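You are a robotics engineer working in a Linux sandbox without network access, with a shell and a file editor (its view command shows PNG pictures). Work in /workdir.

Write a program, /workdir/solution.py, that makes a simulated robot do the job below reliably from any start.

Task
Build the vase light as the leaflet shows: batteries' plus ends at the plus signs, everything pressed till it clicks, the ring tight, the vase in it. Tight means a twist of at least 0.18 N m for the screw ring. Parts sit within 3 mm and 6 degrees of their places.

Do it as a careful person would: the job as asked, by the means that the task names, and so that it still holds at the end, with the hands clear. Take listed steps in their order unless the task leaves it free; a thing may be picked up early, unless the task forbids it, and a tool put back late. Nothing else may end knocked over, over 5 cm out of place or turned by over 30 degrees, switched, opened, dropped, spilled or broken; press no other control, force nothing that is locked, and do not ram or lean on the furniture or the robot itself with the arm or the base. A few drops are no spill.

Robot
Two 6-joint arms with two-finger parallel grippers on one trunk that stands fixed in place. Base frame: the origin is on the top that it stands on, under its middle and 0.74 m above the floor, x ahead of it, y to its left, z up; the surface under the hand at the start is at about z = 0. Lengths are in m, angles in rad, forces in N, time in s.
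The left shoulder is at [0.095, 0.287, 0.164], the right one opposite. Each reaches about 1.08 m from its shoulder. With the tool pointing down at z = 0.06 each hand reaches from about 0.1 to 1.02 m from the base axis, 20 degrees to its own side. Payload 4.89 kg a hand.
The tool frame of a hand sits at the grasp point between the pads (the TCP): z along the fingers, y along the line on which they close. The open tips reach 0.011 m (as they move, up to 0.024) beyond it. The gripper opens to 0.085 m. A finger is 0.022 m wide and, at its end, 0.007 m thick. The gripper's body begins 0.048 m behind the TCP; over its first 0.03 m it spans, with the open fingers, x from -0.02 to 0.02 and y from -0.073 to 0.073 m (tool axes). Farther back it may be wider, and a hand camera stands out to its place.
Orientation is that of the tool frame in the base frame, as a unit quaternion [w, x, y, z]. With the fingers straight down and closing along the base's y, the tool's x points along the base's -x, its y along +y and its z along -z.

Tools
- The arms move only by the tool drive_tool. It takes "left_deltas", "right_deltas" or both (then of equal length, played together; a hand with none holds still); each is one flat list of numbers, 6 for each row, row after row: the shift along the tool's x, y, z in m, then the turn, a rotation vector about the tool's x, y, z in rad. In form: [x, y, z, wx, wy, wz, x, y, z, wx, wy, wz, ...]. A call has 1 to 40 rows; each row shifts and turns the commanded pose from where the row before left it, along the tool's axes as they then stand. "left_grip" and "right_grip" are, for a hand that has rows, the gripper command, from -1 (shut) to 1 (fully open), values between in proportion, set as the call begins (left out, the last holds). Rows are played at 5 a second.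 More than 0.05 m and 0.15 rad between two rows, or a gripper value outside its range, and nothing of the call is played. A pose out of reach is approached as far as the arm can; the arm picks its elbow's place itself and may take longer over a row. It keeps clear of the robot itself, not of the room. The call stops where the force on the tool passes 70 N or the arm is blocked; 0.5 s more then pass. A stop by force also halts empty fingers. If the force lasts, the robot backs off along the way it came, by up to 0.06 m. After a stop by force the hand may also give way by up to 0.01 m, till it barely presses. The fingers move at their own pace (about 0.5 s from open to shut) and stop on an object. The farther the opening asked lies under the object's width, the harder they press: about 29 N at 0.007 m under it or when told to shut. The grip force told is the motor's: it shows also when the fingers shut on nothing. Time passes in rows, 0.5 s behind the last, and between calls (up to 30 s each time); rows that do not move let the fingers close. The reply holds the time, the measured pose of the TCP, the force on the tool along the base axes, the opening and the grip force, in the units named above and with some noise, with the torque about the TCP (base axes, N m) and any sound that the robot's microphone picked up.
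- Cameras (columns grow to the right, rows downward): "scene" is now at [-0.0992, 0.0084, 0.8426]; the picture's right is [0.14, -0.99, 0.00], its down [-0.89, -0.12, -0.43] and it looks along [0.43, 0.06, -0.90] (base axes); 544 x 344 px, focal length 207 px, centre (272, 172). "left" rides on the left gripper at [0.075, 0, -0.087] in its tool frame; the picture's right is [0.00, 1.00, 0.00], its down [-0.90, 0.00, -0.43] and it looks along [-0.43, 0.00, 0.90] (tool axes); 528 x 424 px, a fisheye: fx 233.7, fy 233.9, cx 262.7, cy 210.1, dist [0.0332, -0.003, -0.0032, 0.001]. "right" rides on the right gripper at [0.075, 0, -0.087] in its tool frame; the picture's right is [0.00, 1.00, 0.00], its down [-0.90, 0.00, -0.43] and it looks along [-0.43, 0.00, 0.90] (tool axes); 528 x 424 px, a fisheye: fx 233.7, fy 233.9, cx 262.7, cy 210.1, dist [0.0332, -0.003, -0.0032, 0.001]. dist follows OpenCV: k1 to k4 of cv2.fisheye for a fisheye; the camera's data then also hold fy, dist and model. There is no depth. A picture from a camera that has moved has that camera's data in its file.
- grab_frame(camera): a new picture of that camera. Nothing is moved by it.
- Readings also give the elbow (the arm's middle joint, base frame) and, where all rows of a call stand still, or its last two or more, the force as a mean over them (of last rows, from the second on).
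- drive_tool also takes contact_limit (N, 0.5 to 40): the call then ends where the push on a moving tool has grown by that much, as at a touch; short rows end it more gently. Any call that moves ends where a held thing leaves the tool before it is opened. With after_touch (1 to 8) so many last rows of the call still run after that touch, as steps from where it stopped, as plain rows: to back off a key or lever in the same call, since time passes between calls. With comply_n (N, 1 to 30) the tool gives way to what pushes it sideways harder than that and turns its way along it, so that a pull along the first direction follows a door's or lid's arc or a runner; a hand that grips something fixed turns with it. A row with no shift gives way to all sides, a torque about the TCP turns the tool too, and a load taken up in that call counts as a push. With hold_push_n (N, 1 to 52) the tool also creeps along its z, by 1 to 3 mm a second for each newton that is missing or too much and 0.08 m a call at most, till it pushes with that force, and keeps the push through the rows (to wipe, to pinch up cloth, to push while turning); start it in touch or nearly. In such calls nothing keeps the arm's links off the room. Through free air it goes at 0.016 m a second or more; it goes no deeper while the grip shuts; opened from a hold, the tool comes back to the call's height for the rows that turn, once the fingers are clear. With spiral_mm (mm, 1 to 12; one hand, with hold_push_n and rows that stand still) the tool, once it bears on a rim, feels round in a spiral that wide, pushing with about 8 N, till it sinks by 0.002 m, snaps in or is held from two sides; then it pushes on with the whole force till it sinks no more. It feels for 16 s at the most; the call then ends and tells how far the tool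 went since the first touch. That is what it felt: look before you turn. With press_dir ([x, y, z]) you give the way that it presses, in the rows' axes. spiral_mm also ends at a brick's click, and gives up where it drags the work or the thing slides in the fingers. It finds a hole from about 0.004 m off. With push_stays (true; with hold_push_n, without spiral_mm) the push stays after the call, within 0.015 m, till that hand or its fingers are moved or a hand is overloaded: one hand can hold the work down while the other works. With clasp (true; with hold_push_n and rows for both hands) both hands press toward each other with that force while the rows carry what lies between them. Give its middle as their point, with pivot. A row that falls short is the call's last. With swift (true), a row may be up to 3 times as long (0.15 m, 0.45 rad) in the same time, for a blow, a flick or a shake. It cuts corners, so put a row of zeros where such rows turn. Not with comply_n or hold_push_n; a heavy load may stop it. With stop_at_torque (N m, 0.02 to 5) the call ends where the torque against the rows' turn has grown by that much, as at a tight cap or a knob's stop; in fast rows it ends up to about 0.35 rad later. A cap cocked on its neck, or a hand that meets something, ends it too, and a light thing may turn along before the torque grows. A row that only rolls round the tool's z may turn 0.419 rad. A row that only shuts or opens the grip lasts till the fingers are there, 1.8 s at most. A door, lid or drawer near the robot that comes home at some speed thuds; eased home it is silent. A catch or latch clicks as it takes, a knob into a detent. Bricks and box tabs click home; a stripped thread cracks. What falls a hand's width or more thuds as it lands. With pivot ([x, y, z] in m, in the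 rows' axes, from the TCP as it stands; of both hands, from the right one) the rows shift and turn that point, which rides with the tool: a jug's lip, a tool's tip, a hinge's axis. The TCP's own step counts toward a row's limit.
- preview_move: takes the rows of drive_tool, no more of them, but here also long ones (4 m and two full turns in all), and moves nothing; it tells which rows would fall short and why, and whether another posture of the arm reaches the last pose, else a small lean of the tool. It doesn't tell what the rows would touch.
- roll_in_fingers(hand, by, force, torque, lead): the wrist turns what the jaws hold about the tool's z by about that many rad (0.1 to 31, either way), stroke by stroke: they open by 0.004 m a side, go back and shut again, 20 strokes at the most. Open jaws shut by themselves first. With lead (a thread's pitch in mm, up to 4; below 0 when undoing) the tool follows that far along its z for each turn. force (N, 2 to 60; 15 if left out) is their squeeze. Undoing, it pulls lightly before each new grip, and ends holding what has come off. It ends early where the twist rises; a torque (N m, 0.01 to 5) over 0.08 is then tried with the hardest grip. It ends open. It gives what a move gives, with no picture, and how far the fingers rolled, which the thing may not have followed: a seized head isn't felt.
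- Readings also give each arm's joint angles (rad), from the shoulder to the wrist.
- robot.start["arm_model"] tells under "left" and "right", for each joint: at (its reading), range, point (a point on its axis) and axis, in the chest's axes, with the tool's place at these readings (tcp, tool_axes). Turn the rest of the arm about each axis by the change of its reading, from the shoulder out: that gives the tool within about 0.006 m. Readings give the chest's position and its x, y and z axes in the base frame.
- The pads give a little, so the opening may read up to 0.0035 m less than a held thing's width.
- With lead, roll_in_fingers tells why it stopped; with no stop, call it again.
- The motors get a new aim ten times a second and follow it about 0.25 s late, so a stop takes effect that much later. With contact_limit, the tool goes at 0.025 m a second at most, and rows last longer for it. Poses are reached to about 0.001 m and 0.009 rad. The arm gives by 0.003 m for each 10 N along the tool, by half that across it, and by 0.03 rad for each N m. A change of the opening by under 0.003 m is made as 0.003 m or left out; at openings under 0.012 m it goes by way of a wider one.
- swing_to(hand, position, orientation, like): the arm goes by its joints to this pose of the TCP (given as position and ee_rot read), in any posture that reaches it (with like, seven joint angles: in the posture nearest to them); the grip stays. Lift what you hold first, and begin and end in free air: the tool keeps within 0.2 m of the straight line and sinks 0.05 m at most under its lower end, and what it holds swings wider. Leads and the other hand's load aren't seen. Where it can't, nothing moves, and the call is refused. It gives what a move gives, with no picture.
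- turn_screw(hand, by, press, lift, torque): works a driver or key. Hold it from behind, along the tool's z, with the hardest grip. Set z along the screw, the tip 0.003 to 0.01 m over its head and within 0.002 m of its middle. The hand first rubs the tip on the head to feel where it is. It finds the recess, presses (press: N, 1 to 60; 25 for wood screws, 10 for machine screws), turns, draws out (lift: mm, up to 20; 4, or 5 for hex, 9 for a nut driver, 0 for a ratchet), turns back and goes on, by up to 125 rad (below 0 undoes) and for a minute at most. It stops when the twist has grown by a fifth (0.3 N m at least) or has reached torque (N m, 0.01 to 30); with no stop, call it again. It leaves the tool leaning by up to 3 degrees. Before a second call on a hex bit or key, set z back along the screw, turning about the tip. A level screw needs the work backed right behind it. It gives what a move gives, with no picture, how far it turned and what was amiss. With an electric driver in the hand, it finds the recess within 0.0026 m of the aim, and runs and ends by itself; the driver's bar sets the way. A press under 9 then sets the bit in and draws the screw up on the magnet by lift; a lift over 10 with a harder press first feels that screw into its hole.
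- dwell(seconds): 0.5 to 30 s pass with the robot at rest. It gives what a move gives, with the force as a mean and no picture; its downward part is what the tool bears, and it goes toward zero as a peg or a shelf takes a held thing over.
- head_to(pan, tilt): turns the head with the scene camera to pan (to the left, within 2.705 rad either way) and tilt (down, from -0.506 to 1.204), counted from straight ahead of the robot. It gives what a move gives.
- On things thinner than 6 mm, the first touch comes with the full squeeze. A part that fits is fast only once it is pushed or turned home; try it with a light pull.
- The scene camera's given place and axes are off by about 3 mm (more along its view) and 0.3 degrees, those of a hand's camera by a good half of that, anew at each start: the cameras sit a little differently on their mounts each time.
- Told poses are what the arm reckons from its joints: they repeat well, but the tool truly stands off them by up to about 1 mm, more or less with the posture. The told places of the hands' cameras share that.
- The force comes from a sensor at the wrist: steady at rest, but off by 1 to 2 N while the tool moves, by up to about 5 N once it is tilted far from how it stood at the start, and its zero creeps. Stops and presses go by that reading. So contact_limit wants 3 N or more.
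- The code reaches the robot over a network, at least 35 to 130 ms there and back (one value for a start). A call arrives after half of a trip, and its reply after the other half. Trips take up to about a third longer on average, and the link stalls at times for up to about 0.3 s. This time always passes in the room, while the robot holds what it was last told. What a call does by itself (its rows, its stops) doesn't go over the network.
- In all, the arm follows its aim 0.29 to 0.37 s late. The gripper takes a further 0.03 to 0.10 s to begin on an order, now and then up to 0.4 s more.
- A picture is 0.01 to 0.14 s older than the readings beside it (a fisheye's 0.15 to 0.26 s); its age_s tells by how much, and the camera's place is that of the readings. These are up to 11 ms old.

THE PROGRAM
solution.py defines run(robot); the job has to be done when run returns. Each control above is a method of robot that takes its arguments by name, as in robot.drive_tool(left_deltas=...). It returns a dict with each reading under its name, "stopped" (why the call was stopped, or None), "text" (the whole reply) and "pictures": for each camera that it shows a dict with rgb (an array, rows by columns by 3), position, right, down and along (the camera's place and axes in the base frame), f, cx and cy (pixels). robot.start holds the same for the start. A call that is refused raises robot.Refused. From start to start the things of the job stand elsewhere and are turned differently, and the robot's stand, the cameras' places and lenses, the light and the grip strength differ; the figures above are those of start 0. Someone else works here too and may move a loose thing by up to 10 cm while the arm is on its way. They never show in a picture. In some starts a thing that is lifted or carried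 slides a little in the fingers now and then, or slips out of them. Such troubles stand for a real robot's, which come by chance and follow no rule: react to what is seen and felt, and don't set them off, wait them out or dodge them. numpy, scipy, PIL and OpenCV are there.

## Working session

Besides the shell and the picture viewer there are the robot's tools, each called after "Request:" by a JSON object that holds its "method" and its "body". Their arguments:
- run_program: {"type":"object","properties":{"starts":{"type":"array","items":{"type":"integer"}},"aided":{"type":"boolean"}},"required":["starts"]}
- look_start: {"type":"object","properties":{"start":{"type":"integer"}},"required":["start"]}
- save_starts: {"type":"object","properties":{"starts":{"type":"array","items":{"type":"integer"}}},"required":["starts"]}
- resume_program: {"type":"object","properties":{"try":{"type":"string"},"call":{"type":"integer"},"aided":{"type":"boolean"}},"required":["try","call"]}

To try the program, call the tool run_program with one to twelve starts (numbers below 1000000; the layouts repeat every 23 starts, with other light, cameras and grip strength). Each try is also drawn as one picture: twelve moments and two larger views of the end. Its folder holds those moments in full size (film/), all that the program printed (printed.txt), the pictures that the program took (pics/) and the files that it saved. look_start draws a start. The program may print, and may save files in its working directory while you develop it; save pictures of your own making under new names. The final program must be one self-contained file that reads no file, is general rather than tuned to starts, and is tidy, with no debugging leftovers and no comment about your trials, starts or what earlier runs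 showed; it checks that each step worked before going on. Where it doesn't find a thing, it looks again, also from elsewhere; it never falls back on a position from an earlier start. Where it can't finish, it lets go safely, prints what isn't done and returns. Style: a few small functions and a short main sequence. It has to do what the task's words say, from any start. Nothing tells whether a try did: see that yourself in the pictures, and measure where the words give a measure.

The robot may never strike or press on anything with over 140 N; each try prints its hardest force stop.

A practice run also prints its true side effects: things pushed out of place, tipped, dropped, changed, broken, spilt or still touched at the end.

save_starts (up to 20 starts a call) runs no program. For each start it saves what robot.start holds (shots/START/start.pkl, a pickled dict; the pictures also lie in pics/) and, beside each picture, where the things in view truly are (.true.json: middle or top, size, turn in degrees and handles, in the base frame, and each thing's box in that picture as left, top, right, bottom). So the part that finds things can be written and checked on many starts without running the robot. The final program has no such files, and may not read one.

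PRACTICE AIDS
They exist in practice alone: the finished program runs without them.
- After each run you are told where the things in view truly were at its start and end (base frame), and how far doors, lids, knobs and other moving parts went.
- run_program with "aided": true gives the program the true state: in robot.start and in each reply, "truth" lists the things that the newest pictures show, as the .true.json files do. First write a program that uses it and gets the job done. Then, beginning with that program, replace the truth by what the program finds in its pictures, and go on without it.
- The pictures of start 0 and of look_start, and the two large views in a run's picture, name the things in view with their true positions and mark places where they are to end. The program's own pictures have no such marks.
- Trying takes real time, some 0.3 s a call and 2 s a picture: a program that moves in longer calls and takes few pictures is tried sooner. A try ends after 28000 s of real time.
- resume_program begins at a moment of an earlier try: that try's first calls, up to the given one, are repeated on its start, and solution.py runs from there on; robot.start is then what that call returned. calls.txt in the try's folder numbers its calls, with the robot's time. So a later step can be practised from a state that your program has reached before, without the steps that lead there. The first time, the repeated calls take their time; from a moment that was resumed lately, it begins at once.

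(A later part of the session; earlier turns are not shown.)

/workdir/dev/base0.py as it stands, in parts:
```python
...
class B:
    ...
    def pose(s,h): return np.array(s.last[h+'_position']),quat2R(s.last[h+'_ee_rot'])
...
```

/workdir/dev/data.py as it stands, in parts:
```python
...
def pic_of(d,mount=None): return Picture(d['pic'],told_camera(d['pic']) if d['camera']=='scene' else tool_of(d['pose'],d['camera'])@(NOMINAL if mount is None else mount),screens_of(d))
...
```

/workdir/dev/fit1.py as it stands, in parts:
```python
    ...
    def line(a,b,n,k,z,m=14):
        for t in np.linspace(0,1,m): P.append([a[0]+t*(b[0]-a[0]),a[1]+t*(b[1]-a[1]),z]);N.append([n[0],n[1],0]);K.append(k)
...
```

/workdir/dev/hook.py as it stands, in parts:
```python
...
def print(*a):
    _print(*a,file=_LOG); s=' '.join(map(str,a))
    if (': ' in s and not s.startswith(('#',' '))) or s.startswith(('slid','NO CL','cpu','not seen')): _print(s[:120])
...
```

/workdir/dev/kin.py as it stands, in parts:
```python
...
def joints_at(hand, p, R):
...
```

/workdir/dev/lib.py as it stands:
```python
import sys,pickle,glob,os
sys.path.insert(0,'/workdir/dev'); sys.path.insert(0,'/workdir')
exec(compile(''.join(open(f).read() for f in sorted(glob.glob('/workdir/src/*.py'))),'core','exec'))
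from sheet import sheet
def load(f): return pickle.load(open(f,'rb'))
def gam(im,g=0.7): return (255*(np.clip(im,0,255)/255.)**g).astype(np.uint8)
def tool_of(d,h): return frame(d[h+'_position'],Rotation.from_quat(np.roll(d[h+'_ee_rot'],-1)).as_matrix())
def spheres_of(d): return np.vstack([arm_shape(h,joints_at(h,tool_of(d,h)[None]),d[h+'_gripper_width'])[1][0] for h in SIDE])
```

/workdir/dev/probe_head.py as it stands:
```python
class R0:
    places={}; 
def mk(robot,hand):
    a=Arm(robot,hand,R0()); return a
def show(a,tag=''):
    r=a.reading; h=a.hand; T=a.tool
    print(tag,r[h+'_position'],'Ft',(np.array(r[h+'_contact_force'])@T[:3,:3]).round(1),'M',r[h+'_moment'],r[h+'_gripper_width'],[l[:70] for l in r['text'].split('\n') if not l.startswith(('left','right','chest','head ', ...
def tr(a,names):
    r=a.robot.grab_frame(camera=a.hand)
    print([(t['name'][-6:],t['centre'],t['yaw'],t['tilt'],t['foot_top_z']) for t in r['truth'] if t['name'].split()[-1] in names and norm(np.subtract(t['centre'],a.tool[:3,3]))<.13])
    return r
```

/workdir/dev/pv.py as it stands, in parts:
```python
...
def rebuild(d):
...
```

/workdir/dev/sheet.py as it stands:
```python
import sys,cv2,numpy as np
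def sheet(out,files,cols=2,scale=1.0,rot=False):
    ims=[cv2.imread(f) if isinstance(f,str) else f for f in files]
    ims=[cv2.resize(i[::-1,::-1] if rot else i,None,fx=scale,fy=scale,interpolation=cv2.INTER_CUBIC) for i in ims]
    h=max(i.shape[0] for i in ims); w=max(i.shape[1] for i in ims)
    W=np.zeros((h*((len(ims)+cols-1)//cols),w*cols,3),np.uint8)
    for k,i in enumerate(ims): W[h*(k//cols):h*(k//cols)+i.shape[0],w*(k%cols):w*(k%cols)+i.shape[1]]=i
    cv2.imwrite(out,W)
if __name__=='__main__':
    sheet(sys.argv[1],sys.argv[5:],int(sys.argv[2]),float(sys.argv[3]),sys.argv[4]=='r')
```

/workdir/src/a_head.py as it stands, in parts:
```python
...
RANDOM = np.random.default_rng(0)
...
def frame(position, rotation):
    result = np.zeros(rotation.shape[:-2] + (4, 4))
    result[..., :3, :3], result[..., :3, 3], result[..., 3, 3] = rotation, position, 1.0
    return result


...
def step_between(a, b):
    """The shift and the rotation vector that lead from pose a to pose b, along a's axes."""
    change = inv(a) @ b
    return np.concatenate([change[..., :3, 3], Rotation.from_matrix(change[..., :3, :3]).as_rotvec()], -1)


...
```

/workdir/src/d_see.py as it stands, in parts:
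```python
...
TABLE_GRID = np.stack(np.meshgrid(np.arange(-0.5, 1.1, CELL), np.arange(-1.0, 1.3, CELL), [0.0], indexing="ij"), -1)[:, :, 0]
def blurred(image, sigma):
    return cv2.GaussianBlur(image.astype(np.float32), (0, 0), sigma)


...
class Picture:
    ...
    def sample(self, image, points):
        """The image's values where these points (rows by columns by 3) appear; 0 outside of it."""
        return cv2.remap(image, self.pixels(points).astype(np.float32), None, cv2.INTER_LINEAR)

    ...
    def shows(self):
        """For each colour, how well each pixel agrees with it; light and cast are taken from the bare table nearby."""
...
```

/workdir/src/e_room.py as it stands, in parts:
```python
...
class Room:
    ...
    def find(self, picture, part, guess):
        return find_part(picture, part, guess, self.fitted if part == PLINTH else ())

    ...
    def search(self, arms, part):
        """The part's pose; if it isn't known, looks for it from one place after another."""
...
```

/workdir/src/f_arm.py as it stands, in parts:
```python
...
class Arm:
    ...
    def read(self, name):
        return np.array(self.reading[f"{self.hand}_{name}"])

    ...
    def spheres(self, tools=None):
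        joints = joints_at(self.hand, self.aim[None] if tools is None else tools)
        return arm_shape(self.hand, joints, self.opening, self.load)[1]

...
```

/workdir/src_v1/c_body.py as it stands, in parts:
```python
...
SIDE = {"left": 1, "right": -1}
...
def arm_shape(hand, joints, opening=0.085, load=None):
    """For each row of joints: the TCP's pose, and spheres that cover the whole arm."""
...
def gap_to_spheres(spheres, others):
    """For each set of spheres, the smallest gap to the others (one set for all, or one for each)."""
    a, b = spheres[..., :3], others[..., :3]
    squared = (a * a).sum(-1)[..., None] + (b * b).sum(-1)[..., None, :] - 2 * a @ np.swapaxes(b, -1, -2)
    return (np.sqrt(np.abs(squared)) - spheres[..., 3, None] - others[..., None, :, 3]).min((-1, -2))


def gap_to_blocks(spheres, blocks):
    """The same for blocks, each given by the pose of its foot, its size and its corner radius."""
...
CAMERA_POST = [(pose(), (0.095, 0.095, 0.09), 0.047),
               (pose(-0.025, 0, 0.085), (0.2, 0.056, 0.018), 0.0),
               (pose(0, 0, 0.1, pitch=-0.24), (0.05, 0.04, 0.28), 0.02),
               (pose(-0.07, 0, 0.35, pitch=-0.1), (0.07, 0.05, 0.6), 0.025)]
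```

```bash
cd /workdir && cat dev/hook.py dev/sum.sh dev/lg.sh dev/pv.py; ls runs | tail -14; ls runs/023_start232 | head -20
```

```text
# ---- practice only: a log of all calls and the pictures with their truth
import pickle as _pk, sys as _sys, time as _time
_LOG=open('log.txt','w',buffering=1); _print=print
def print(*a):
    _print(*a,file=_LOG); s=' '.join(map(str,a))
    if (': ' in s and not s.startswith(('#',' '))) or s.startswith(('slid','NO CL','cpu','not seen')): _print(s[:120])
def _true(t):
    k=t['name'].split()[-1]; yaw=np.radians(t['yaw'])+(np.pi/2 if k=='battery' else 0)
    return pose(*t['centre'][:2],t['centre'][2]-0.007 if k=='battery' else max(0,t['foot_top_z'][0]),yaw)
_notice0=Room.notice
def _notice(self,picture,wanted=None):
    before=dict(self.places); seen=_notice0(self,picture,wanted); out=[]
    for p in seen:
        ts=[_true(t) for t in self.robot.truth if t['name'].split()[-1]==p.kind]; P=self.places[p]; s=p.kind[:3]
        if p not in before: s+='+NEW'+str(P[:3,3].round(3))
        elif apart(P,before[p])>.012: s+='+MOVED'+str(P[:3,3].round(3))
        if ts:
            e=step_between(min(ts,key=lambda t:apart(t,P)),P); s+='(%.1f %.1f%s)'%(e[0]*1000,e[1]*1000,'' if p.is_round else ' %.1fd'%np.degrees(e[5]))+('!WRONG' if norm(e[:2])>.012 else '')
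        out.append(s)
    print('      seen',*out)
    if wanted and wanted not in seen: print('not seen',wanted.name)
    return seen
Room.notice=_notice
_look0=Arm.look
def _look(self):
    h=self.held; p=_look0(self)
    if self.load and norm(h-self.held)>1e-4: print('      slid by',round((self.held[2,3]-h[2,3])*1000,1),round((self.held[1,3]-h[1,3])*1000) or '')
    return p
Arm.look=_look
class _Spy:
    def __init__(s,r): s._r=r; s.start=r.start; s.Refused=r.Refused; s.truth=r.start.get('truth') or []; s.n=0; s.last={k:v for k,v in r.start.items() if k!='pictures'}; s.seen={}
    def __getattr__(s,name):
        def call(**kw):
            f=_sys._getframe(1); who=[]; room=None; part=None
            while f and len(who)<12:
                who.append(f.f_code.co_name); o=f.f_locals.get('self')
                if isinstance(o,Room): room=o
                if isinstance(o,Arm): room=o.room
                if part is None and isinstance(f.f_locals.get('part'),Part): part=f.f_locals['part'].name
                f=f.f_back
            who=[w for w in who if w not in('is_there','<genexpr>','drive','follow','run_route','look','_look','locate','_core_run','run','fit','fit_once','<module>','_run_code','_run_module_as_main')][:3]
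            r=getattr(s._r,name)(**kw); s.n+=1
            if name=='grab_frame':
                s.truth=r.get('truth') or []; c=kw['camera']
                _pk.dump(dict(pic=r['pictures'][c],truth=s.truth,pose=s.last,who=who,part=part,camera=c,n=s.n,
                    arms={a.hand:dict(aim=a.aim,opening=a.opening,load=a.load and a.load.name,held=a.held,mount=a.mount) for a in room.arms},table=room.table,leaflet=room.leaflet,
                    places={p.name:v for p,v in room.places.items()},last_seen={p.name:v for p,v in room.last_seen.items()},fitted=[p.name for p in room.fitted]),open(f'p{s.n:03d}.pkl','wb'))
                print(f'#{s.n} pic {c} {part} {who}')
                for t in s.truth:
                    k=t['name']; cur=(t['centre'],t['yaw'],t['tilt'])
                    if k!='battery' and k in s.seen and k.split()[-1] in [p.kind for p in STEPS+[PLINTH]] and norm(np.subtract(cur[0],s.seen[k][0]))>0.0025 and not any(a.load and a.load.kind==k.split()[-1] for a in room.arms): print('      moved',k,s.seen[k],'->',cur)
                    s.seen[k]=cur
                    for a in room.arms:
                        if a.load and a.load.kind==k.split()[-1] and norm(np.subtract(t['centre'],a.tool[:3,3]))<0.08:
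                            print('      in hand',k,(transformed(inv(a.tool),np.array([t['centre']]))[0]*1000).round(1),'tilt',t['tilt'],'size',t['size'],t['foot_top_z'])
            else:
                s.last={k:v for k,v in r.items() if k!='pictures'}; h='left' if 'left_deltas' in kw else 'right'
                ex=[l for l in r['text'].split('\n') if not l.startswith(('t:','left_','right_','chest','head','left joints','right joints'))]
                print(f"#{s.n} t{r['t']:.0f} {h[0]} {'<'.join(who)} n{len(kw.get(h+'_deltas',[]))//6}",r[h+'_position'],'F',r[h+'_contact_force'],'w',r[h+'_gripper_width'],r[h+'_grasp_force'],*[e[:150] for e in ex])
            return r
        return call
_core_run=run
def run(robot):
    t=_time.process_time(); _core_run(_Spy(robot)); print('cpu',round(_time.process_time()-t,1))
#!/bin/bash
# sum.sh run : per start, the touches and what was amiss
for d in /workdir/runs/$1_*; do echo -n "${d##*/}: "; grep -E "touch \[|pressed \[|fingertips|slid by|WRONG|MOVED|^not seen|^[a-zA-Z ]*: " $d/log.txt | python3 -c "
import sys,re
o=[]
for l in sys.stdin:
    l=l.strip(); m=re.match(r'(.*) (touch|pressed) \[(.*)\] (\w+)',l)
    if m: o.append((m[1].split()[-1][:3]+':' if m[2]=='touch' else '>')+m[3].split()[-1]+('' if m[4]=='True' else '!'))
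    elif l.startswith('seen'): o+=[re.sub(r'\[.*?\]','',x) for x in re.findall(r'\w+(?:\+\w+\[.*?\])?(?:\(.*?\))?(?:!WRONG)?',l) if 'WRONG' in x or 'MOVED' in x]
    else: o.append('<'+l.replace('slid by ','s')[:70]+'>')
print(' '.join(o).replace(' >','>')[:${2:-600}])"; done
#!/bin/bash
# lg.sh run from to
awk -v a=$2 -v b=$3 '/^#[0-9]+ /{n=substr($1,2)+0} n>=a&&n<=b' /workdir/runs/*$1/log.txt | sed 's/; the commanded pose.*//; s/^ *//; s/, /,/g' | cut -c1-${4:-175}
# pv.py run n... : pictures with the open mask, known places and what find gives
from data import *
import lib
def rebuild(d):
    room=Room(None); room.table,room.leaflet=d['table'],d['leaflet']; room.places={PARTS[k]:v for k,v in d['places'].items()}; room.fitted=[PARTS[k] for k in d['fitted']]
    room.last_seen={PARTS[k]:v for k,v in d.get('last_seen',{}).items()}
    class R:
        def grab_frame(s,camera): return dict(pictures={camera:d['pic']})
    for h,a in d['arms'].items():
        arm=Arm.__new__(Arm); arm.__dict__.update(a); arm.robot,arm.hand,arm.room,arm.reading=R(),h,room,d['pose']; arm.load=PARTS.get(a['load']); arm.mount_support=9; arm.told_mount=a['mount']; room.arms.append(arm)
    arm=[a for a in room.arms if a.hand==d['camera']][0]
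    return room,arm
if __name__=='__main__':
    ims=[]
    for a in sys.argv[1:]:
        if not a.isdigit(): run_=glob.glob(f'/workdir/runs/*{a}')[-1]; continue
        d=load(f'{run_}/p{int(a):03d}.pkl'); room,arm=rebuild(d); P=arm.look(); im=gam(P.shot['rgb'])[:,:,::-1].copy()
        cv2.drawContours(im,cv2.findContours(np.uint8(P.open),cv2.RETR_LIST,cv2.CHAIN_APPROX_SIMPLE)[0],-1,(255,128,0),1); txt=[]
        for p,pl in list(room.places.items()):
            v=P.in_view(p,pl)
            if v>.05:
                s,f=room.find(P,p,pl); txt.append(f'{p.kind[:3]} v{v:.2f} s{s:.2f} l{P.likeness(marks_at(p,f[2,3]),f[None])[0]:.2f}')
                for r in P.match_edges(shapes_of(p,room.fitted if p==PLINTH else ()),f,2): cv2.circle(im,tuple(np.int32(P.pixels(r[None,:3])[0].round())),1,(0,0,255) if r[7]>2 else (255,0,255),-1)
        print(a,txt,[p.kind for p in room.notice(P)]); cv2.putText(im,a,(5,20),0,.6,(0,255,255),2); ims.append(im)
    sheet('/tmp/a.png',ims,min(3,len(ims)))
022_start235
022_start236
023_start232
023_start237
023_start238
023_start239
023_start240
023_start241
023_start242
023_start243
023_start244
023_start245
023_start246
023_start247
calls.txt
film
film.png
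log.txt
p003.pkl
p005.pkl
p007.pkl
p009.pkl
p011.pkl
p018.pkl
p020.pkl
p033.pkl
p035.pkl
p045.pkl
p047.pkl
p058.pkl
p060.pkl
p069.pkl
p071.pkl
p079.pkl
```

```bash
cd /workdir && cat runs/023_start232/printed.txt | cut -c1-200 | head -80; echo; cat runs/023_start239/printed.txt | cut -c1-200 | head -60
```

```text
vase: the vase does not go in
vase: the vase does not go in
vase: the right hand did not arrive
vase: the vase does not go in
vase: the right hand did not arrive
vase: the vase does not go in
vase: the right hand did not arrive
vase: the vase does not go in
Not done: the vase is not in its place
cpu 22.6

screw ring: the right hand did not arrive
screw ring: the right hand did not arrive
screw ring: the right hand did not arrive
screw ring: the right hand did not arrive
screw ring: the right hand did not arrive
screw ring: the right hand did not arrive
screw ring: the right hand did not arrive
screw ring: the right hand did not arrive
Not done: the screw ring is not in its place
cpu 9.9
```

```bash
cd /workdir && grep -n "vase" runs/023_start232/log.txt | grep -E "^[0-9]+:#" | head -5; n=$(grep -E "pic .* vase" runs/023_start232/log.txt | head -1 | cut -d' ' -f1 | tr -d '#'); bash dev/lg.sh 023_start232 $((n-2)) $((n+32)) 200
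```

```text
307:#232 pic right vase ['home_in', 'take', 'fetch']
311:#234 pic right vase ['home_in', 'take', 'fetch']
#230 t431 r move<release<finish n6 [0.1568,-0.0375,0.2061] F [-0.7,0.0,0.0] w 0.0328 0.0
#231 t433 r travel<home_in<take n7 [0.3431,-0.0779,0.2599] F [-1.9,-0.5,0.4] w 0.0467 0.1
#232 pic right vase ['home_in','take','fetch']
moved dimmer knob ([0.134,-0.006,0.084],153.0,0) -> ([0.156,-0.039,0.039],178.0,0)
seen pli(-1.8 0.4 0.4d) vas(-1.6 -0.9)
#233 t435 r move<home_in<take n5 [0.3457,-0.0776,0.1548] F [-1.0,-0.4,0.9] w 0.0467 0.0
#234 pic right vase ['home_in','take','fetch']
seen pli(-0.9 0.4 -0.1d) vas(-1.2 -0.9)
#235 t437 r move<home_in<take n3 [0.3562,-0.1165,0.1549] F [-1.3,-0.2,0.5] w 0.0467 0.0
#236 t438 r move<settle<take n3 [0.3554,-0.1163,0.1399] F [-1.0,-0.6,1.0] w 0.0467 0.1
#237 t439 r move<settle<take n3 [0.3565,-0.1151,0.1398] F [-1.7,-0.4,1.1] w 0.0467 0.1
#238 t442 r feel<lower<take n11 [0.3569,-0.1151,0.11] F [-0.6,-0.8,0.7] w 0.0467 0.0
#239 t444 r take<fetch n1 [0.3569,-0.1151,0.1101] F [-0.9,-0.7,0.9] w 0.0339 40.1
#240 t446 r move<fetch n6 [0.3559,-0.1154,0.2602] F [-0.7,-0.6,-0.3] w 0.0348 40.8
#241 t448 r travel<home_in<over_seat n8 [0.1226,-0.0611,0.3205] F [0.0,-0.7,-1.0] w 0.0348 41.0
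#242 pic right plinth ['home_in','over_seat','seat']
in hand orange bud vase [ 1.8 -0.4 76.5] tilt 1 size [0.056,0.056,0.115] [0.186,0.301]
seen pli(-1.3 -0.4 0.6d)
#243 t450 r move<home_in<over_seat n5 [0.1221,-0.0603,0.2152] F [-1.2,-1.1,0.6] w 0.0348 41.4
#244 pic right plinth ['home_in','over_seat','seat']
in hand orange bud vase [ 1.8 -0.1 77.2] tilt 0 size [0.056,0.056,0.115] [0.08,0.196]
seen pli(-0.5 -0.9 0.4d)
#245 t452 r move<home_in<over_seat n3 [0.1238,-0.0996,0.2153] F [-1.3,0.1,-0.8] w 0.0348 40.8
#246 t453 r move<settle<seat n3 [0.1238,-0.0997,0.1945] F [-1.3,-0.1,4.9] w 0.0348 40.7
#247 t454 r move<settle<seat n3 [0.1238,-0.0992,0.1945] F [-2.3,-1.5,6.7] w 0.0348 41.1
#248 t455 r move<settle<seat n3 [0.1247,-0.0989,0.1945] F [-2.5,-1.3,7.0] w 0.0348 40.9
#249 t456 r feel<seat n15 [0.125,-0.0986,0.1944] F [-1.0,-0.2,1.4] w 0.0348 40.8 stopped in row 3 (right hand): the force on the tool changed by as much as was asked
vase touch [ 0.4  0.8 24.4] True
#250 t458 r feel<seat n31 [0.125,-0.0986,0.1944] F [-1.5,-0.1,1.4] w 0.0348 40.3 stopped in row 4 (right hand): the force on the tool changed by as much as was asked
vase pressed [ 0.3  0.8 24.4] False
vase: the vase does not go in
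#251 t459 r move<rise<back_off n3 [0.1246,-0.0987,0.2] F [-0.7,-0.6,-1.0] w 0.0348 41.4
#252 t461 r travel<home_in<over_seat n5 [0.1322,-0.0607,0.3205] F [-1.4,-0.3,-0.6] w 0.0348 41.0
#253 pic right plinth ['home_in','over_seat','seat']
in hand orange bud vase [ 2.1 -0.5 76.5] tilt 1 size [0.056,0.056,0.115] [0.186,0.301]
seen pli(-1.1 -0.8 0.5d)
#254 t463 r move<home_in<over_seat n5 [0.1326,-0.061,0.2152] F [-1.2,-0.5,-0.2] w 0.0348 40.7
#255 pic right plinth ['home_in','over_seat','seat']
in hand orange bud vase [ 1.8 -0.  77.2] tilt 1 size [0.056,0.056,0.115] [0.08,0.196]
seen pli(-0.6 -0.8 0.4d)
#256 t465 r move<home_in<over_seat n4 [0.1245,-0.0998,0.2149] F [-0.9,0.0,-0.3] w 0.0348 41.1
#257 t466 r move<settle<seat n3 [0.1246,-0.0999,0.1942] F [-2.2,0.1,6.1] w 0.0348 40.8
#258 t467 r move<settle<seat n3 [0.1242,-0.0992,0.1943] F [-2.5,-1.1,6.1] w 0.0348 41.2
#259 t468 r feel<seat n14 [0.1244,-0.0989,0.1943] F [-0.8,-0.2,1.3] w 0.0348 40.6 stopped in row 3 (right hand): the force on the tool changed by as much as was asked
vase touch [ 0.2  0.1 24.3] True
#260 t470 r feel<seat n31 [0.1243,-0.0989,0.1943] F [-1.0,-0.7,1.3] w 0.0348 40.4 stopped in row 4 (right hand): the force on the tool changed by as much as was asked
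vase pressed [ 0.2 -0.  24.3] False
vase: the vase does not go in
#261 t471 r move<rise<back_off n3 [0.1241,-0.0993,0.2001] F [-1.2,-0.8,-1.1] w 0.0348 40.8
#262 t477 r travel<set_down<put_back n21 [0.0107,-0.1441,0.2604] F [-0.6,-0.3,-0.6] w 0.0348 41.4
#263 t478 r move<set_down<put_back n6 [0.0104,-0.1438,0.1337] F [-1.5,-2.0,9.8] w 0.0348 40.9
#264 t480 r move<set_down<put_back n3 [0.011,-0.1415,0.134] F [-1.8,-4.7,22.2] w 0.0348 40.8
vase: the right hand did not arrive
```

```bash
cd /workdir && n=$(grep -E "pic .* screw ring" runs/023_start239/log.txt | head -1 | cut -d' ' -f1 | tr -d '#'); bash dev/lg.sh 023_start239 $((n-2)) $((n+22)) 260
```

```text
#131 t236 l stand_aside<travel<home_in n18 [-0.1143,0.6799,0.3615] F [-0.1,0.1,0.8] w 0.0532 0.1
#132 t243 r travel<home_in<take n33 [0.0159,0.2684,0.1785] F [0.3,-0.2,0.3] w 0.0685 0.0
#133 pic right screw ring ['home_in','take','fetch']
moved diffuser cap ([0.31,0.388,0.095],-37.0,0) -> ([0.327,0.425,0.05],-37.0,0)
seen rin(-1.7 0.3)
#134 t245 r move<home_in<take n5 [0.0265,0.2504,0.0736] F [-0.1,0.2,-1.2] w 0.0685 0.2
#135 pic right screw ring ['home_in','take','fetch']
seen rin(-0.7 0.1)
#136 t247 r move<home_in<take n3 [0.026,0.2515,0.0737] F [-0.2,-0.3,-0.8] w 0.0685 0.1
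#137 t248 r move<settle<take n3 [0.0258,0.2515,0.0588] F [0.1,-0.6,0.6] w 0.0685 0.1
#138 t249 r move<settle<take n3 [0.0258,0.2516,0.0589] F [0.0,-0.5,0.6] w 0.0685 0.2
#139 t251 r move<settle<take n3 [0.0272,0.2514,0.0587] F [0.0,-0.4,0.4] w 0.0685 0.0
#140 t253 r feel<lower<take n10 [0.0271,0.2517,0.0292] F [0.1,0.3,-0.6] w 0.0685 0.1
#141 t255 r take<fetch n1 [0.027,0.2517,0.0292] F [0.1,0.6,-0.3] w 0.0548 25.0
#142 t257 r move<fetch n6 [0.027,0.251,0.1789] F [-0.3,0.4,-1.3] w 0.0548 25.0
#143 t262 r travel<set_down<fetch n15 [-0.0603,0.1765,0.1788] F [0.1,0.5,-1.0] w 0.0548 24.0
#144 t263 r move<set_down<fetch n6 [-0.0601,0.1766,0.1465] F [0.1,-0.3,-0.6] w 0.0548 24.7 right hand out of reach,approached as far as the arm can: row 2 (row 2: the arm would meet the robot's body; short by 0.031 m and 0.0 rad)
screw ring: the right hand did not arrive
#145 t264 r move<rise<back_off n4 [-0.0603,0.1764,0.1508] F [-0.3,-0.4,-1.5] w 0.0548 25.2 right hand out of reach,approached as far as the arm can: row 1 (row 1: the arm would meet the robot's body; short by 0.022 m and 0.0 rad)
screw ring: the right hand did not arrive
#146 t264 r move<rise<back_off n4 [-0.0603,0.1764,0.1541] F [-0.2,0.5,-1.3] w 0.0548 24.7 right hand out of reach,approached as far as the arm can: row 1 (row 1: the arm would meet the robot's body; short by 0.022 m and 0.0 rad)
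screw ring: the right hand did not arrive
#147 t265 r move<rise<back_off n4 [-0.0602,0.1765,0.1583] F [-0.3,0.0,-1.5] w 0.0548 24.6 right hand out of reach,approached as far as the arm can: row 1 (row 1: the arm would meet the robot's body; short by 0.019 m and 0.0 rad)
screw ring: the right hand did not arrive
#148 t266 r move<rise<back_off n4 [-0.0603,0.1765,0.1613] F [-0.4,0.1,-2.0] w 0.0548 25.0 right hand out of reach,approached as far as the arm can: row 1 (row 1: the arm would meet the robot's body; short by 0.018 m and 0.0 rad)
screw ring: the right hand did not arrive
#149 t267 r move<rise<back_off n3 [-0.0602,0.1763,0.1642] F [-0.6,-0.3,-1.7] w 0.0548 25.1 right hand out of reach,approached as far as the arm can: row 1 (row 1: the arm would meet the robot's body; short by 0.035 m and 0.0 rad)
screw ring: the right hand did not arrive
#150 t268 r move<rise<back_off n3 [-0.0603,0.1765,0.166] F [-0.1,-0.4,-1.8] w 0.0548 24.9 right hand out of reach,approached as far as the arm can: row 1 (row 1: the arm would meet the robot's body; short by 0.034 m and 0.0 rad)
screw ring: the right hand did not arrive
#151 t269 r move<rise<back_off n3 [-0.0602,0.1763,0.1688] F [-0.3,-0.1,-1.6] w 0.0548 25.1 right hand out of reach,approached as far as the arm can: row 1 (row 1: the arm would meet the robot's body; short by 0.031 m and 0.0 rad)
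screw ring: the right hand did not arrive
Not done: the screw ring is not in its place
cpu 9.9
```

```bash
cd /workdir && cat dev/data.py dev/lib.py | head -60; cat > dev/g239.py <<'E'
from pv import *
d=load('/workdir/runs/023_start239/p135.pkl'); room,arm=rebuild(d)
import re
print(open('/workdir/runs/023_start239/calls.txt').read().split('\n')[143][:300])
E
cd dev; python3 g239.py; grep -c "robot's body" /workdir/runs/*/log.txt | grep -v ":0"
```

```text
from lib import *
np.set_printoptions(precision=2,suppress=True,linewidth=170)
INDEX=load('/workdir/dev/index.pkl')
PARTS={p.name:p for p in STEPS+[PLINTH]}
def true_pose(t):
    k=t['name'].split()[-1]; yaw=np.radians(t['yaw'])+(np.pi/2 if k=='battery' else 0)
    return pose(*t['centre'][:2],t['centre'][2]-0.007 if k=='battery' else max(0,t['foot_top_z'][0]),yaw)
def truths(d,kind): return [true_pose(t) for t in d['truth'] if t['name'].split()[-1]==kind and 'holder' not in t['name']]
def finger_screens(tool,width):
    return [transformed(tool,slab(0.025,0.15,0,-0.05,0.024,at=(0,s*(width/2+0.0745)))) for s in (-1,1)]+[transformed(tool,slab(0.044,0.2,0,-0.06,-0.047))]
def screens_of(d):
    out=[]
    for h,a in d['arms'].items():
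        T=tool_of(d['pose'],h); S=arm_shape(h,joints_at(h,T[None]),a['opening'],PARTS.get(a['load']))[1][0]
        if h==d['camera']: S=S[:HAND.start]; out+=finger_screens(T,d['pose'][h+'_gripper_width'])
        out+=[s[:3]+BALL*(s[3]+.004) for s in S]
    return out
NOMINAL=frame([.075,0,-.0866],Rotation.from_matrix(np.array([[0,1,0],[-.9026,0,-.4305],[-.4305,0,.9026]]).T).as_matrix())
def pic_of(d,mount=None): return Picture(d['pic'],told_camera(d['pic']) if d['camera']=='scene' else tool_of(d['pose'],d['camera'])@(NOMINAL if mount is None else mount),screens_of(d))
def crop(P,solids,size=70,scale=3,extra=None):
    c=P.pixels(np.vstack(solids)).mean(0); o=c-size/2
    M=np.array([[scale,0,-o[0]*scale],[0,scale,-o[1]*scale]])
    im=cv2.warpAffine(gam(P.shot['rgb'],.75)[:,:,::-1],M,(int(size*scale),)*2,flags=cv2.INTER_CUBIC)
    if extra!='plain':
      for r in P.match_edges([solids],pose(),2):
        q=(P.pixels(r[None,:3])[0]-o)*scale; cv2.circle(im,tuple(np.int32(q.round())),1,(0,0,255) if r[7]>2 else (255,0,255),-1)
    return im

def bary(V,Q):
    """each Q as a blend of two of the vertices V"""
    W=np.zeros((len(Q),len(V)))
    for k,q in enumerate(Q):
        D=V-q; n=norm(D,axis=1); i=n.argmin()
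        if n[i]<1e-7: W[k,i]=1; continue
        c=D@D[i]/n/n[i]+n*1e-4; j=c.argmin()
        if c[j]>-0.999:
            U=D/n[:,None]; C=U@U.T; i,j=np.unravel_index(C.argmin(),C.shape)
        W[k,i]=n[j]/(n[i]+n[j]); W[k,j]=n[i]/(n[i]+n[j])
    return W
MOUNTS=load('/workdir/dev/fm_hull.pkl')
def cases(kind,where,step=1):
    """(picture, true pose, tool, dict) for views of that kind: 'hover','near','hand','seated'"""
    out=[]
    for r in INDEX:
        if (r['run'],r['camera']) not in MOUNTS or r['who'] not in('home_in','seat'): continue
        if where=='hand':
            if not r['load'] or PARTS[r['load']].kind!=kind: continue
        elif where=='seated':
            if r['who']!='seat': continue
        elif PARTS[r['part']].kind!=kind: continue
        d=load('/workdir/'+r['f']); T=tool_of(d['pose'],d['camera']); t=truths(d,kind)
        if not t: continue
        t=min(t,key=lambda t:apart(t,T)); high=T[2,3]-t[2,3]-([p for p in PARTS.values() if p.kind==kind][0].grip_at[2])
        if kind=='plinth': high=T[2,3]-(.1 if r['load']=='vase' or 'vase' in d['fitted'] else 0)-.03
        if where=='hover' and high<.1 or where=='near' and high>.1: continue
        if where=='seated' and PARTS[d['fitted'][-1]].kind!=kind: continue
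        if apart(t,T)>(.1 if kind=='plinth' else .012): continue
        d['f']=r['f']; d['mount']=MOUNTS[r['run'],r['camera']]; out.append((d,t,T))
    return out[::step]
def load_screen(d,T):
144 262.7 s drive_tool
/workdir/runs/019_start121/log.txt:4
/workdir/runs/019_start205/log.txt:4
/workdir/runs/023_start239/log.txt:8
```

View /workdir/runs/023_start239/film.png

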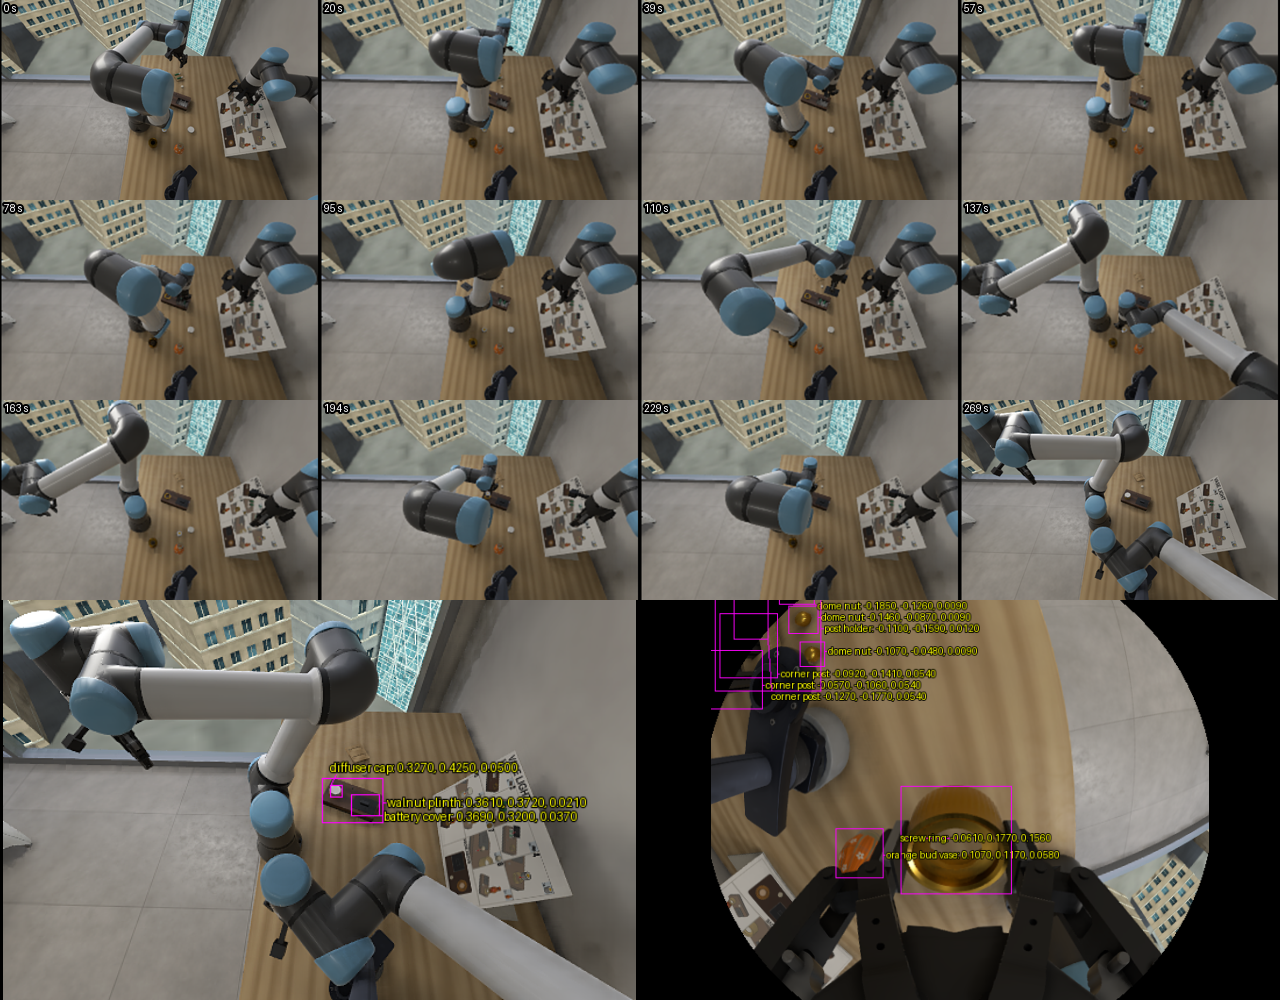

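```bash
cd /workdir && cat dev/probe.sh; ls dev; ls runs/023_start239/ | grep -v pkl; ls runs/023_start239/film | tail -5; grep -h "robot's body" runs/019_start121/log.txt runs/019_start205/log.txt | cut -c1-220
```

```text
#!/bin/bash
cd /workdir; cat src/*.py dev/probe_head.py - > solution.py
aided.py
allfake.sh
base0.py
base1.py
build.sh
cal.py
chk1.py
chk2.py
cols.py
data.py
dims.py
ev.py
evn.py
evp.py
evs.py
fake.py
feas.py
fit1.pkl
fit1.py
fit2.py
fm_both.pkl
fm_hull.pkl
g239.py
geo.py
hook.py
index.pkl
index.py
kin.py
layouts.py
lg.sh
lib.py
mounts.pkl
mounts.py
pads.py
probe.sh
probe_head.py
pv.py
sheet.py
show.py
shown.py
sum.sh
t.py
calls.txt
film
film.png
log.txt
pics
printed.txt
solution.py
07_137s.png
08_163s.png
09_194s.png
10_229s.png
11_269s.png
#153 t252 r move<home_in<take n5 [0.0456, 0.2867, 0.0951] F [0.6, -0.2, -0.1] w 0.0596 0.1 right hand out of reach, approached as far as the arm can: row 3 (row 3: the arm would meet the robot's body; short by 0.026 m an
#161 t261 r feel<take<fetch n8 [0.0535, 0.2905, 0.0574] F [0.0, 0.5, 0.0] w 0.0596 0.1 right hand out of reach, approached as far as the arm can: row 1 (row 1: the arm would meet the robot's body; short by 0.004 m and 0.
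#169 t270 r feel<take<fetch n8 [0.0532, 0.2904, 0.0568] F [0.9, 0.2, -0.4] w 0.0596 0.1 right hand out of reach, approached as far as the arm can: row 1 (row 1: the arm would meet the robot's body; short by 0.004 m and 0
#177 t281 r feel<take<fetch n8 [0.0621, 0.293, 0.0428] F [1.1, 0.4, -0.2] w 0.0596 0.0 right hand out of reach, approached as far as the arm can: row 5 (row 5: the arm would meet the robot's body; short by 0.004 m and 0.
#175 t299 r feel<take<fetch n8 [0.0854, 0.2811, 0.0482] F [-0.1, 0.0, 0.7] w 0.0736 0.1 right hand out of reach, approached as far as the arm can: row 4 (row 4: the arm would meet the robot's body; short by 0.004 m and 0
#185 t311 r feel<take<fetch n8 [0.0846, 0.2817, 0.0487] F [0.1, 0.0, 0.3] w 0.0736 0.0 right hand out of reach, approached as far as the arm can: row 4 (row 4: the arm would meet the robot's body; short by 0.004 m and 0.
#194 t321 r feel<take<fetch n8 [0.0848, 0.2807, 0.0479] F [0.4, 0.2, 0.8] w 0.0736 0.0 right hand out of reach, approached as far as the arm can: row 4 (row 4: the arm would meet the robot's body; short by 0.004 m and 0.
#202 t331 r feel<take<fetch n8 [0.0847, 0.2813, 0.048] F [0.2, 0.5, 0.9] w 0.0736 0.0 right hand out of reach, approached as far as the arm can: row 4 (row 4: the arm would meet the robot's body; short by 0.004 m and 0.0
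```

```bash
cd /workdir && cat dev/probe_head.py; bash dev/probe.sh <<'E'
import re, pickle
def run(robot):
    room = Room(robot)
    arms=[]
    for hand in SIDE:
        a=Arm.__new__(Arm); a.robot,a.hand,a.room,a.reading=robot,hand,room,robot.start; a.aim=a.tool; a.opening=0.055; a.load=None; arms.append(a)
    arm=arms[1]
    print(arm.aim.round(3), joints_at('right',arm.aim))
    S=arm.spheres()
    print([round(float(gap_to_blocks(S[:,i:i+1],CAMERA_POST)[0]),3) for i in range(S.shape[1])])
    print('other',[round(float(gap_to_spheres(S[:,i:i+1],arms[0].spheres()[0])[0]),3) for i in range(S.shape[1])])
    out=[]
    for k in range(60):
        goal=pose(*RANDOM.uniform([-0.15,-0.05,0.03],[0.15,0.2,0.3]))@pose(yaw=RANDOM.uniform(-1,1))@frame([0,0,0],arm.aim[:3,:3])
        mid=pose(0.15,0.03,0)@arm.aim
        P=np.array([arm.aim,*line(arm.aim,mid,0.05),*line(mid,goal,0.012)])[:41]
        r=robot.preview_move(right_deltas=step_between(P[:-1],P[1:]).ravel().tolist())
        out.append((P,r['text']))
        if k<2: print(r['text'][:1500])
    pickle.dump(out,open('prev.pkl','wb'))
E
```

```text
class R0:
    places={}; 
def mk(robot,hand):
    a=Arm(robot,hand,R0()); return a
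def show(a,tag=''):
    r=a.reading; h=a.hand; T=a.tool
    print(tag,r[h+'_position'],'Ft',(np.array(r[h+'_contact_force'])@T[:3,:3]).round(1),'M',r[h+'_moment'],r[h+'_gripper_width'],[l[:70] for l in r['text'].split('\n') if not l.startswith(('left','right','chest','head ','t:'))])
def tr(a,names):
    r=a.robot.grab_frame(camera=a.hand)
    print([(t['name'][-6:],t['centre'],t['yaw'],t['tilt'],t['foot_top_z']) for t in r['truth'] if t['name'].split()[-1] in names and norm(np.subtract(t['centre'],a.tool[:3,3]))<.13])
    return r
```

Request:
{"method": "resume_program", "body": {"try": "023_start239", "call": 143}}

```text
start 239: the program ran to its end; ended at 266 s after 60 calls; force stops 0; side effects: vl ring is still touched; picture: runs/024_start239/film.png
truly, at the start (base frame, m): walnut plinth middle [0.36, 0.372, 0.021], turned 112.0 degrees; diffuser cap middle [0.263, 0.148, 0.008], turned -89.0 degrees; orange bud vase middle [0.107, 0.117, 0.058], turned 28.0 degrees; battery middle [0.562, 0.536, 0.015], turned -112.0 degrees; battery middle [0.546, 0.496, 0.015], turned -112.0 degrees; battery cover middle [0.291, 0.622, 0.01], turned -86.0 degrees; lamp puck middle [0.135, 0.264, 0.012], turned -41.0 degrees; screw ring middle [0.026, 0.252, 0.016], turned 161.0 degrees; dimmer knob middle [0.494, 0.424, 0.009], turned -66.0 degrees; leaflet middle [0.503, -0.033, 0.133], turned -140.0 degrees; cell holder middle [0.554, 0.517, 0.006], turned -112.0 degrees
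truly, at the end (base frame, m): walnut plinth middle [0.361, 0.372, 0.021], turned 112.0 degrees; diffuser cap middle [0.327, 0.425, 0.05], turned -37.0 degrees; orange bud vase middle [0.107, 0.117, 0.058], turned 28.0 degrees; battery middle [0.363, 0.334, 0.019], turned 112.0 degrees; battery middle [0.375, 0.305, 0.019], turned 112.0 degrees; battery cover middle [0.369, 0.32, 0.037], turned 112.0 degrees; lamp puck middle [0.326, 0.425, 0.041], turned -139.0 degrees; screw ring middle [-0.061, 0.177, 0.165], turned 70.0 degrees; dimmer knob middle [0.494, 0.424, 0.009], turned -66.0 degrees; dome nut middle [-0.107, -0.048, 0.009], turned -135.0 degrees; corner post middle [-0.057, -0.106, 0.054], turned -135.0 degrees; dome nut middle [-0.146, -0.087, 0.009], turned -135.0 degrees; corner post middle [-0.092, -0.141, 0.054], turned -135.0 degrees; dome nut middle [-0.185, -0.126, 0.009], turned -135.0 degrees; post holder middle [-0.11, -0.159, 0.012], turned -135.0 degrees; corner post middle [-0.127, -0.177, 0.054], turned -135.0 degrees
[[-0.875 -0.484 -0.001 -0.06 ]
 [-0.484  0.875 -0.004  0.177]
 [ 0.003 -0.003 -1.     0.179]
 [ 0.     0.     0.     1.   ]] [ 1.54760943e+00  3.14315145e-01  1.64071699e+00  4.39461131e-03
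  8.34777658e-04 -1.04212414e+00]
[0.313, 0.313, 0.32, 0.319, 0.32, 0.327, 0.33, 0.323, 0.298, 0.272, 0.25, 0.228, 0.207, 0.225, 0.206, 0.2, 0.255, 0.209, 0.165, 0.126, 0.094, 0.075, 0.073, 0.089, 0.116, 0.069, 0.03, 0.011, 0.011, 0.061, 0.111, 0.111, 0.111, 0.11, 0.114, 0.115, 0.111, 0.118, 0.153, 0.089, 0.101, 0.117, 0.121, 0.185, 0.182, 0.177, 0.173]
other [0.712, 0.712, 0.712, 0.716, 0.72, 0.727, 0.73, 0.711, 0.695, 0.657, 0.625, 0.599, 0.579, 0.533, 0.555, 0.583, 0.542, 0.491, 0.441, 0.393, 0.347, 0.303, 0.262, 0.226, 0.213, 0.24, 0.268, 0.297, 0.297, 0.259, 0.221, 0.213, 0.232, 0.227, 0.206, 0.188, 0.263, 0.242, 0.188, 0.228, 0.22, 0.214, 0.213, 0.172, 0.172, 0.179, 0.18]
right hand would fall short: row 21, 22, 23, 24 (row 21: the arm would meet the robot's body; short by 0.012 m and 0.052 rad; no clear posture reaches the last pose from here)
every row is in reach
```

```bash
cd /workdir && cat > dev/g239.py <<'E'
from data import *
import re
out=load('/workdir/runs/024_start239/prev.pkl')
for P,t in out:
    S=arm_shape('right',joints_at('right',P),0.055)[1]
    g=np.array([gap_to_blocks(S[:,i:i+1],CAMERA_POST) for i in range(S.shape[1])]).T
    m=re.search(r'short: row (\d+)',t)
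    if m:
        k=int(m[1]); print('F',k,g[k-1:k+1].min(1).round(3),g[k].argmin(),S[k,g[k].argmin(),:3],t[t.find('(row'):][8:60], 'min before',g[3:k].min().round(3) if k>4 else '')
    else: print('ok',g[3:].min().round(3),np.unravel_index(g[3:].argmin(),g[3:].shape)[1])
E
cd dev; python3 g239.py | sort | cut -c1-170
```

```text
F 14 [ 0.   -0.01] 27 [-0.02  0.04  0.4 ]  the arm would meet the robot's body; short by 0.01  min before 0.004
F 14 [0.02 0.01] 27 [-0.01  0.06  0.37]  the arm would meet the robot's body; short by 0.007 min before 0.017
F 14 [0.02 0.01] 27 [-0.02  0.06  0.39]  the arm would meet the robot's body; short by 0.007 min before 0.017
F 14 [0.02 0.01] 27 [-0.03  0.07  0.42]  the arm would meet the robot's body; short by 0.004 min before 0.017
F 15 [-0.01 -0.01] 27 [-0.02  0.02  0.43]  the arm would meet the robot's body; short by 0.004 min before -0.005
F 15 [0.01 0.01] 27 [-0.04  0.07  0.41]  the arm would meet the robot's body; short by 0.007 min before 0.014
F 15 [0.01 0.01] 27 [-0.04  0.07  0.43]  the arm would meet the robot's body; short by 0.009 min before 0.013
F 15 [0.02 0.01] 27 [-0.    0.05  0.34]  the arm would meet the robot's body; short by 0.007 min before 0.017
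F 15 [0.02 0.01] 27 [-0.01  0.06  0.35]  the arm would meet the robot's body; short by 0.009 min before 0.018
F 16 [-0.   -0.02] 36 [-0.02  0.03  0.29]  the arm would meet the robot's body; short by 0.007 min before -0.004
F 16 [-0.01 -0.01] 27 [-0.01  0.    0.41]  the arm would meet the robot's body; short by 0.009 min before -0.008
F 16 [-0.01 -0.02] 27 [-0.02  0.01  0.44]  the arm would meet the robot's body; short by 0.004 min before -0.01
F 16 [-0.01 -0.02] 27 [-0.03  0.03  0.46]  the arm would meet the robot's body; short by 0.012 min before -0.007
F 16 [0.01 0.01] 27 [-0.03  0.07  0.36]  the arm would meet the robot's body; short by 0.012 min before 0.013
F 16 [0.02 0.01] 27 [-0.    0.06  0.32]  the arm would meet the robot's body; short by 0.007 min before 0.02
F 17 [-0.   -0.02] 36 [-0.04  0.03  0.33]  the arm would meet the robot's body; short by 0.012 min before -0.004
F 17 [0.01 0.  ] 27 [-0.04  0.06  0.48]  the arm would meet the robot's body; short by 0.007 min before 0.008
F 17 [0.02 0.01] 27 [-0.04  0.07  0.33]  the arm would meet the robot's body; short by 0.01  min before 0.016
F 18 [-0.01 -0.01] 27 [ 0.   -0.    0.32]  the arm would meet the robot's body; short by 0.012 min before -0.007
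F 18 [0.01 0.  ] 27 [-0.06  0.07  0.49]  the arm would meet the robot's body; short by 0.01  min before 0.009
F 18 [0.01 0.01] 27 [-0.06  0.07  0.47]  the arm would meet the robot's body; short by 0.007 min before 0.011
F 18 [0.02 0.01] 27 [-0.02  0.07  0.3 ]  the arm would meet the robot's body; short by 0.011 min before 0.017
F 19 [-0.01 -0.01] 29 [-0.01  0.01  0.44]  the arm would meet the robot's body; short by 0.006 min before -0.009
F 19 [-0.01 -0.01] 36 [-0.01  0.01  0.32]  the arm would meet the robot's body; short by 0.006 min before -0.007
F 19 [-0.01 -0.01] 36 [-0.05  0.03  0.2 ]  the arm would meet the robot's body; short by 0.007 min before -0.007
F 19 [-0.01 -0.02] 36 [-0.03  0.01  0.35]  the arm would meet the robot's body; short by 0.01  min before -0.009
F 19 [-0.01 -0.02] 36 [-0.05  0.03  0.29]  the arm would meet the robot's body; short by 0.01  min before -0.012
F 20 [-0.02 -0.02] 27 [-0.03 -0.03  0.48]  the arm would meet the robot's body; short by 0.004 min before -0.017
F 21 [-0.02 -0.02] 40 [0.03 0.   0.1 ]  the arm would meet the robot's body; short by 0.012 min before -0.017
F 21 [0.01 0.01] 27 [-0.08  0.08  0.51]  the arm would meet the robot's body; short by 0.006 min before 0.012
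F 23 [ 0.   -0.01] 43 [-0.05  0.03  0.31]  the arm would meet the robot's body; short by 0.009 min before -0.01
F 23 [-0.   -0.01] 43 [0.01 0.   0.2 ]  the arm would meet the robot's body; short by 0.006 min before -0.003
F 24 [-0.03 -0.04] 29 [-0.05  0.01  0.53]  the arm would meet the robot's body; short by 0.012 min before -0.029
ok -0.003 46
ok -0.005 44
ok 0.007 27
ok 0.007 36
ok 0.012 36
ok 0.013 36
ok 0.016 27
ok 0.017 27
ok 0.021 43
ok 0.027 27
ok 0.028 36
ok 0.029 27
ok 0.029 36
ok 0.03 36
ok 0.031 27
ok 0.036 27
ok 0.036 36
ok 0.041 46
ok 0.045 27
ok 0.054 36
ok 0.063 36
ok 0.065 42
ok 0.071 36
ok 0.073 27
ok 0.073 36
ok 0.074 27
ok 0.075 27
```

```bash
cd /workdir && cat > dev/g247.py <<'E'
from pv import *
d=load('/workdir/runs/023_start247/p003.pkl'); P=pic_of(d)
im=P.shot['rgb'][:,:,::-1].copy()
w=np.uint8(P.shows['wood']*255); 
a=np.hstack([im,np.dstack([w,w,np.uint8(P.open*w)])])
cv2.imwrite('/tmp/a.png',cv2.resize(a,None,fx=1.3,fy=1.3))
red, green, blue = np.log(blurred(P.shot["rgb"], 1.0) + 4).transpose(2, 0, 1)
colour = np.dstack([(red + green) / 2, red - green, green - blue])
below = P.sample(colour * P.open[..., None], TABLE_GRID[110:200, 100:380]).reshape(-1, 3)
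warm = below[(below[:, 1] > 0.03) & (below[:, 2] > 0.15)]
print(len(warm),np.percentile(warm,[10,30,50,70,90],axis=0),np.median(warm[warm[:, 0] > np.percentile(warm[:, 0], 70) - 0.4], axis=0))
for y,x in [(200,300),(250,300),(150,280),(300,260)]: print(colour[y,x])
E
cd dev; python3 g247.py
```

```text
222 [[3.74 0.04 0.18]
 [4.02 0.06 0.24]
 [4.35 0.09 0.37]
 [4.43 0.21 0.55]
 [4.59 0.3  0.87]] [4.41 0.19 0.27]
[ 4.28 -0.04  0.17]
[ 4.47 -0.05  0.16]
[ 4.77 -0.2  -0.11]
[ 4.69 -0.04  0.16]
```

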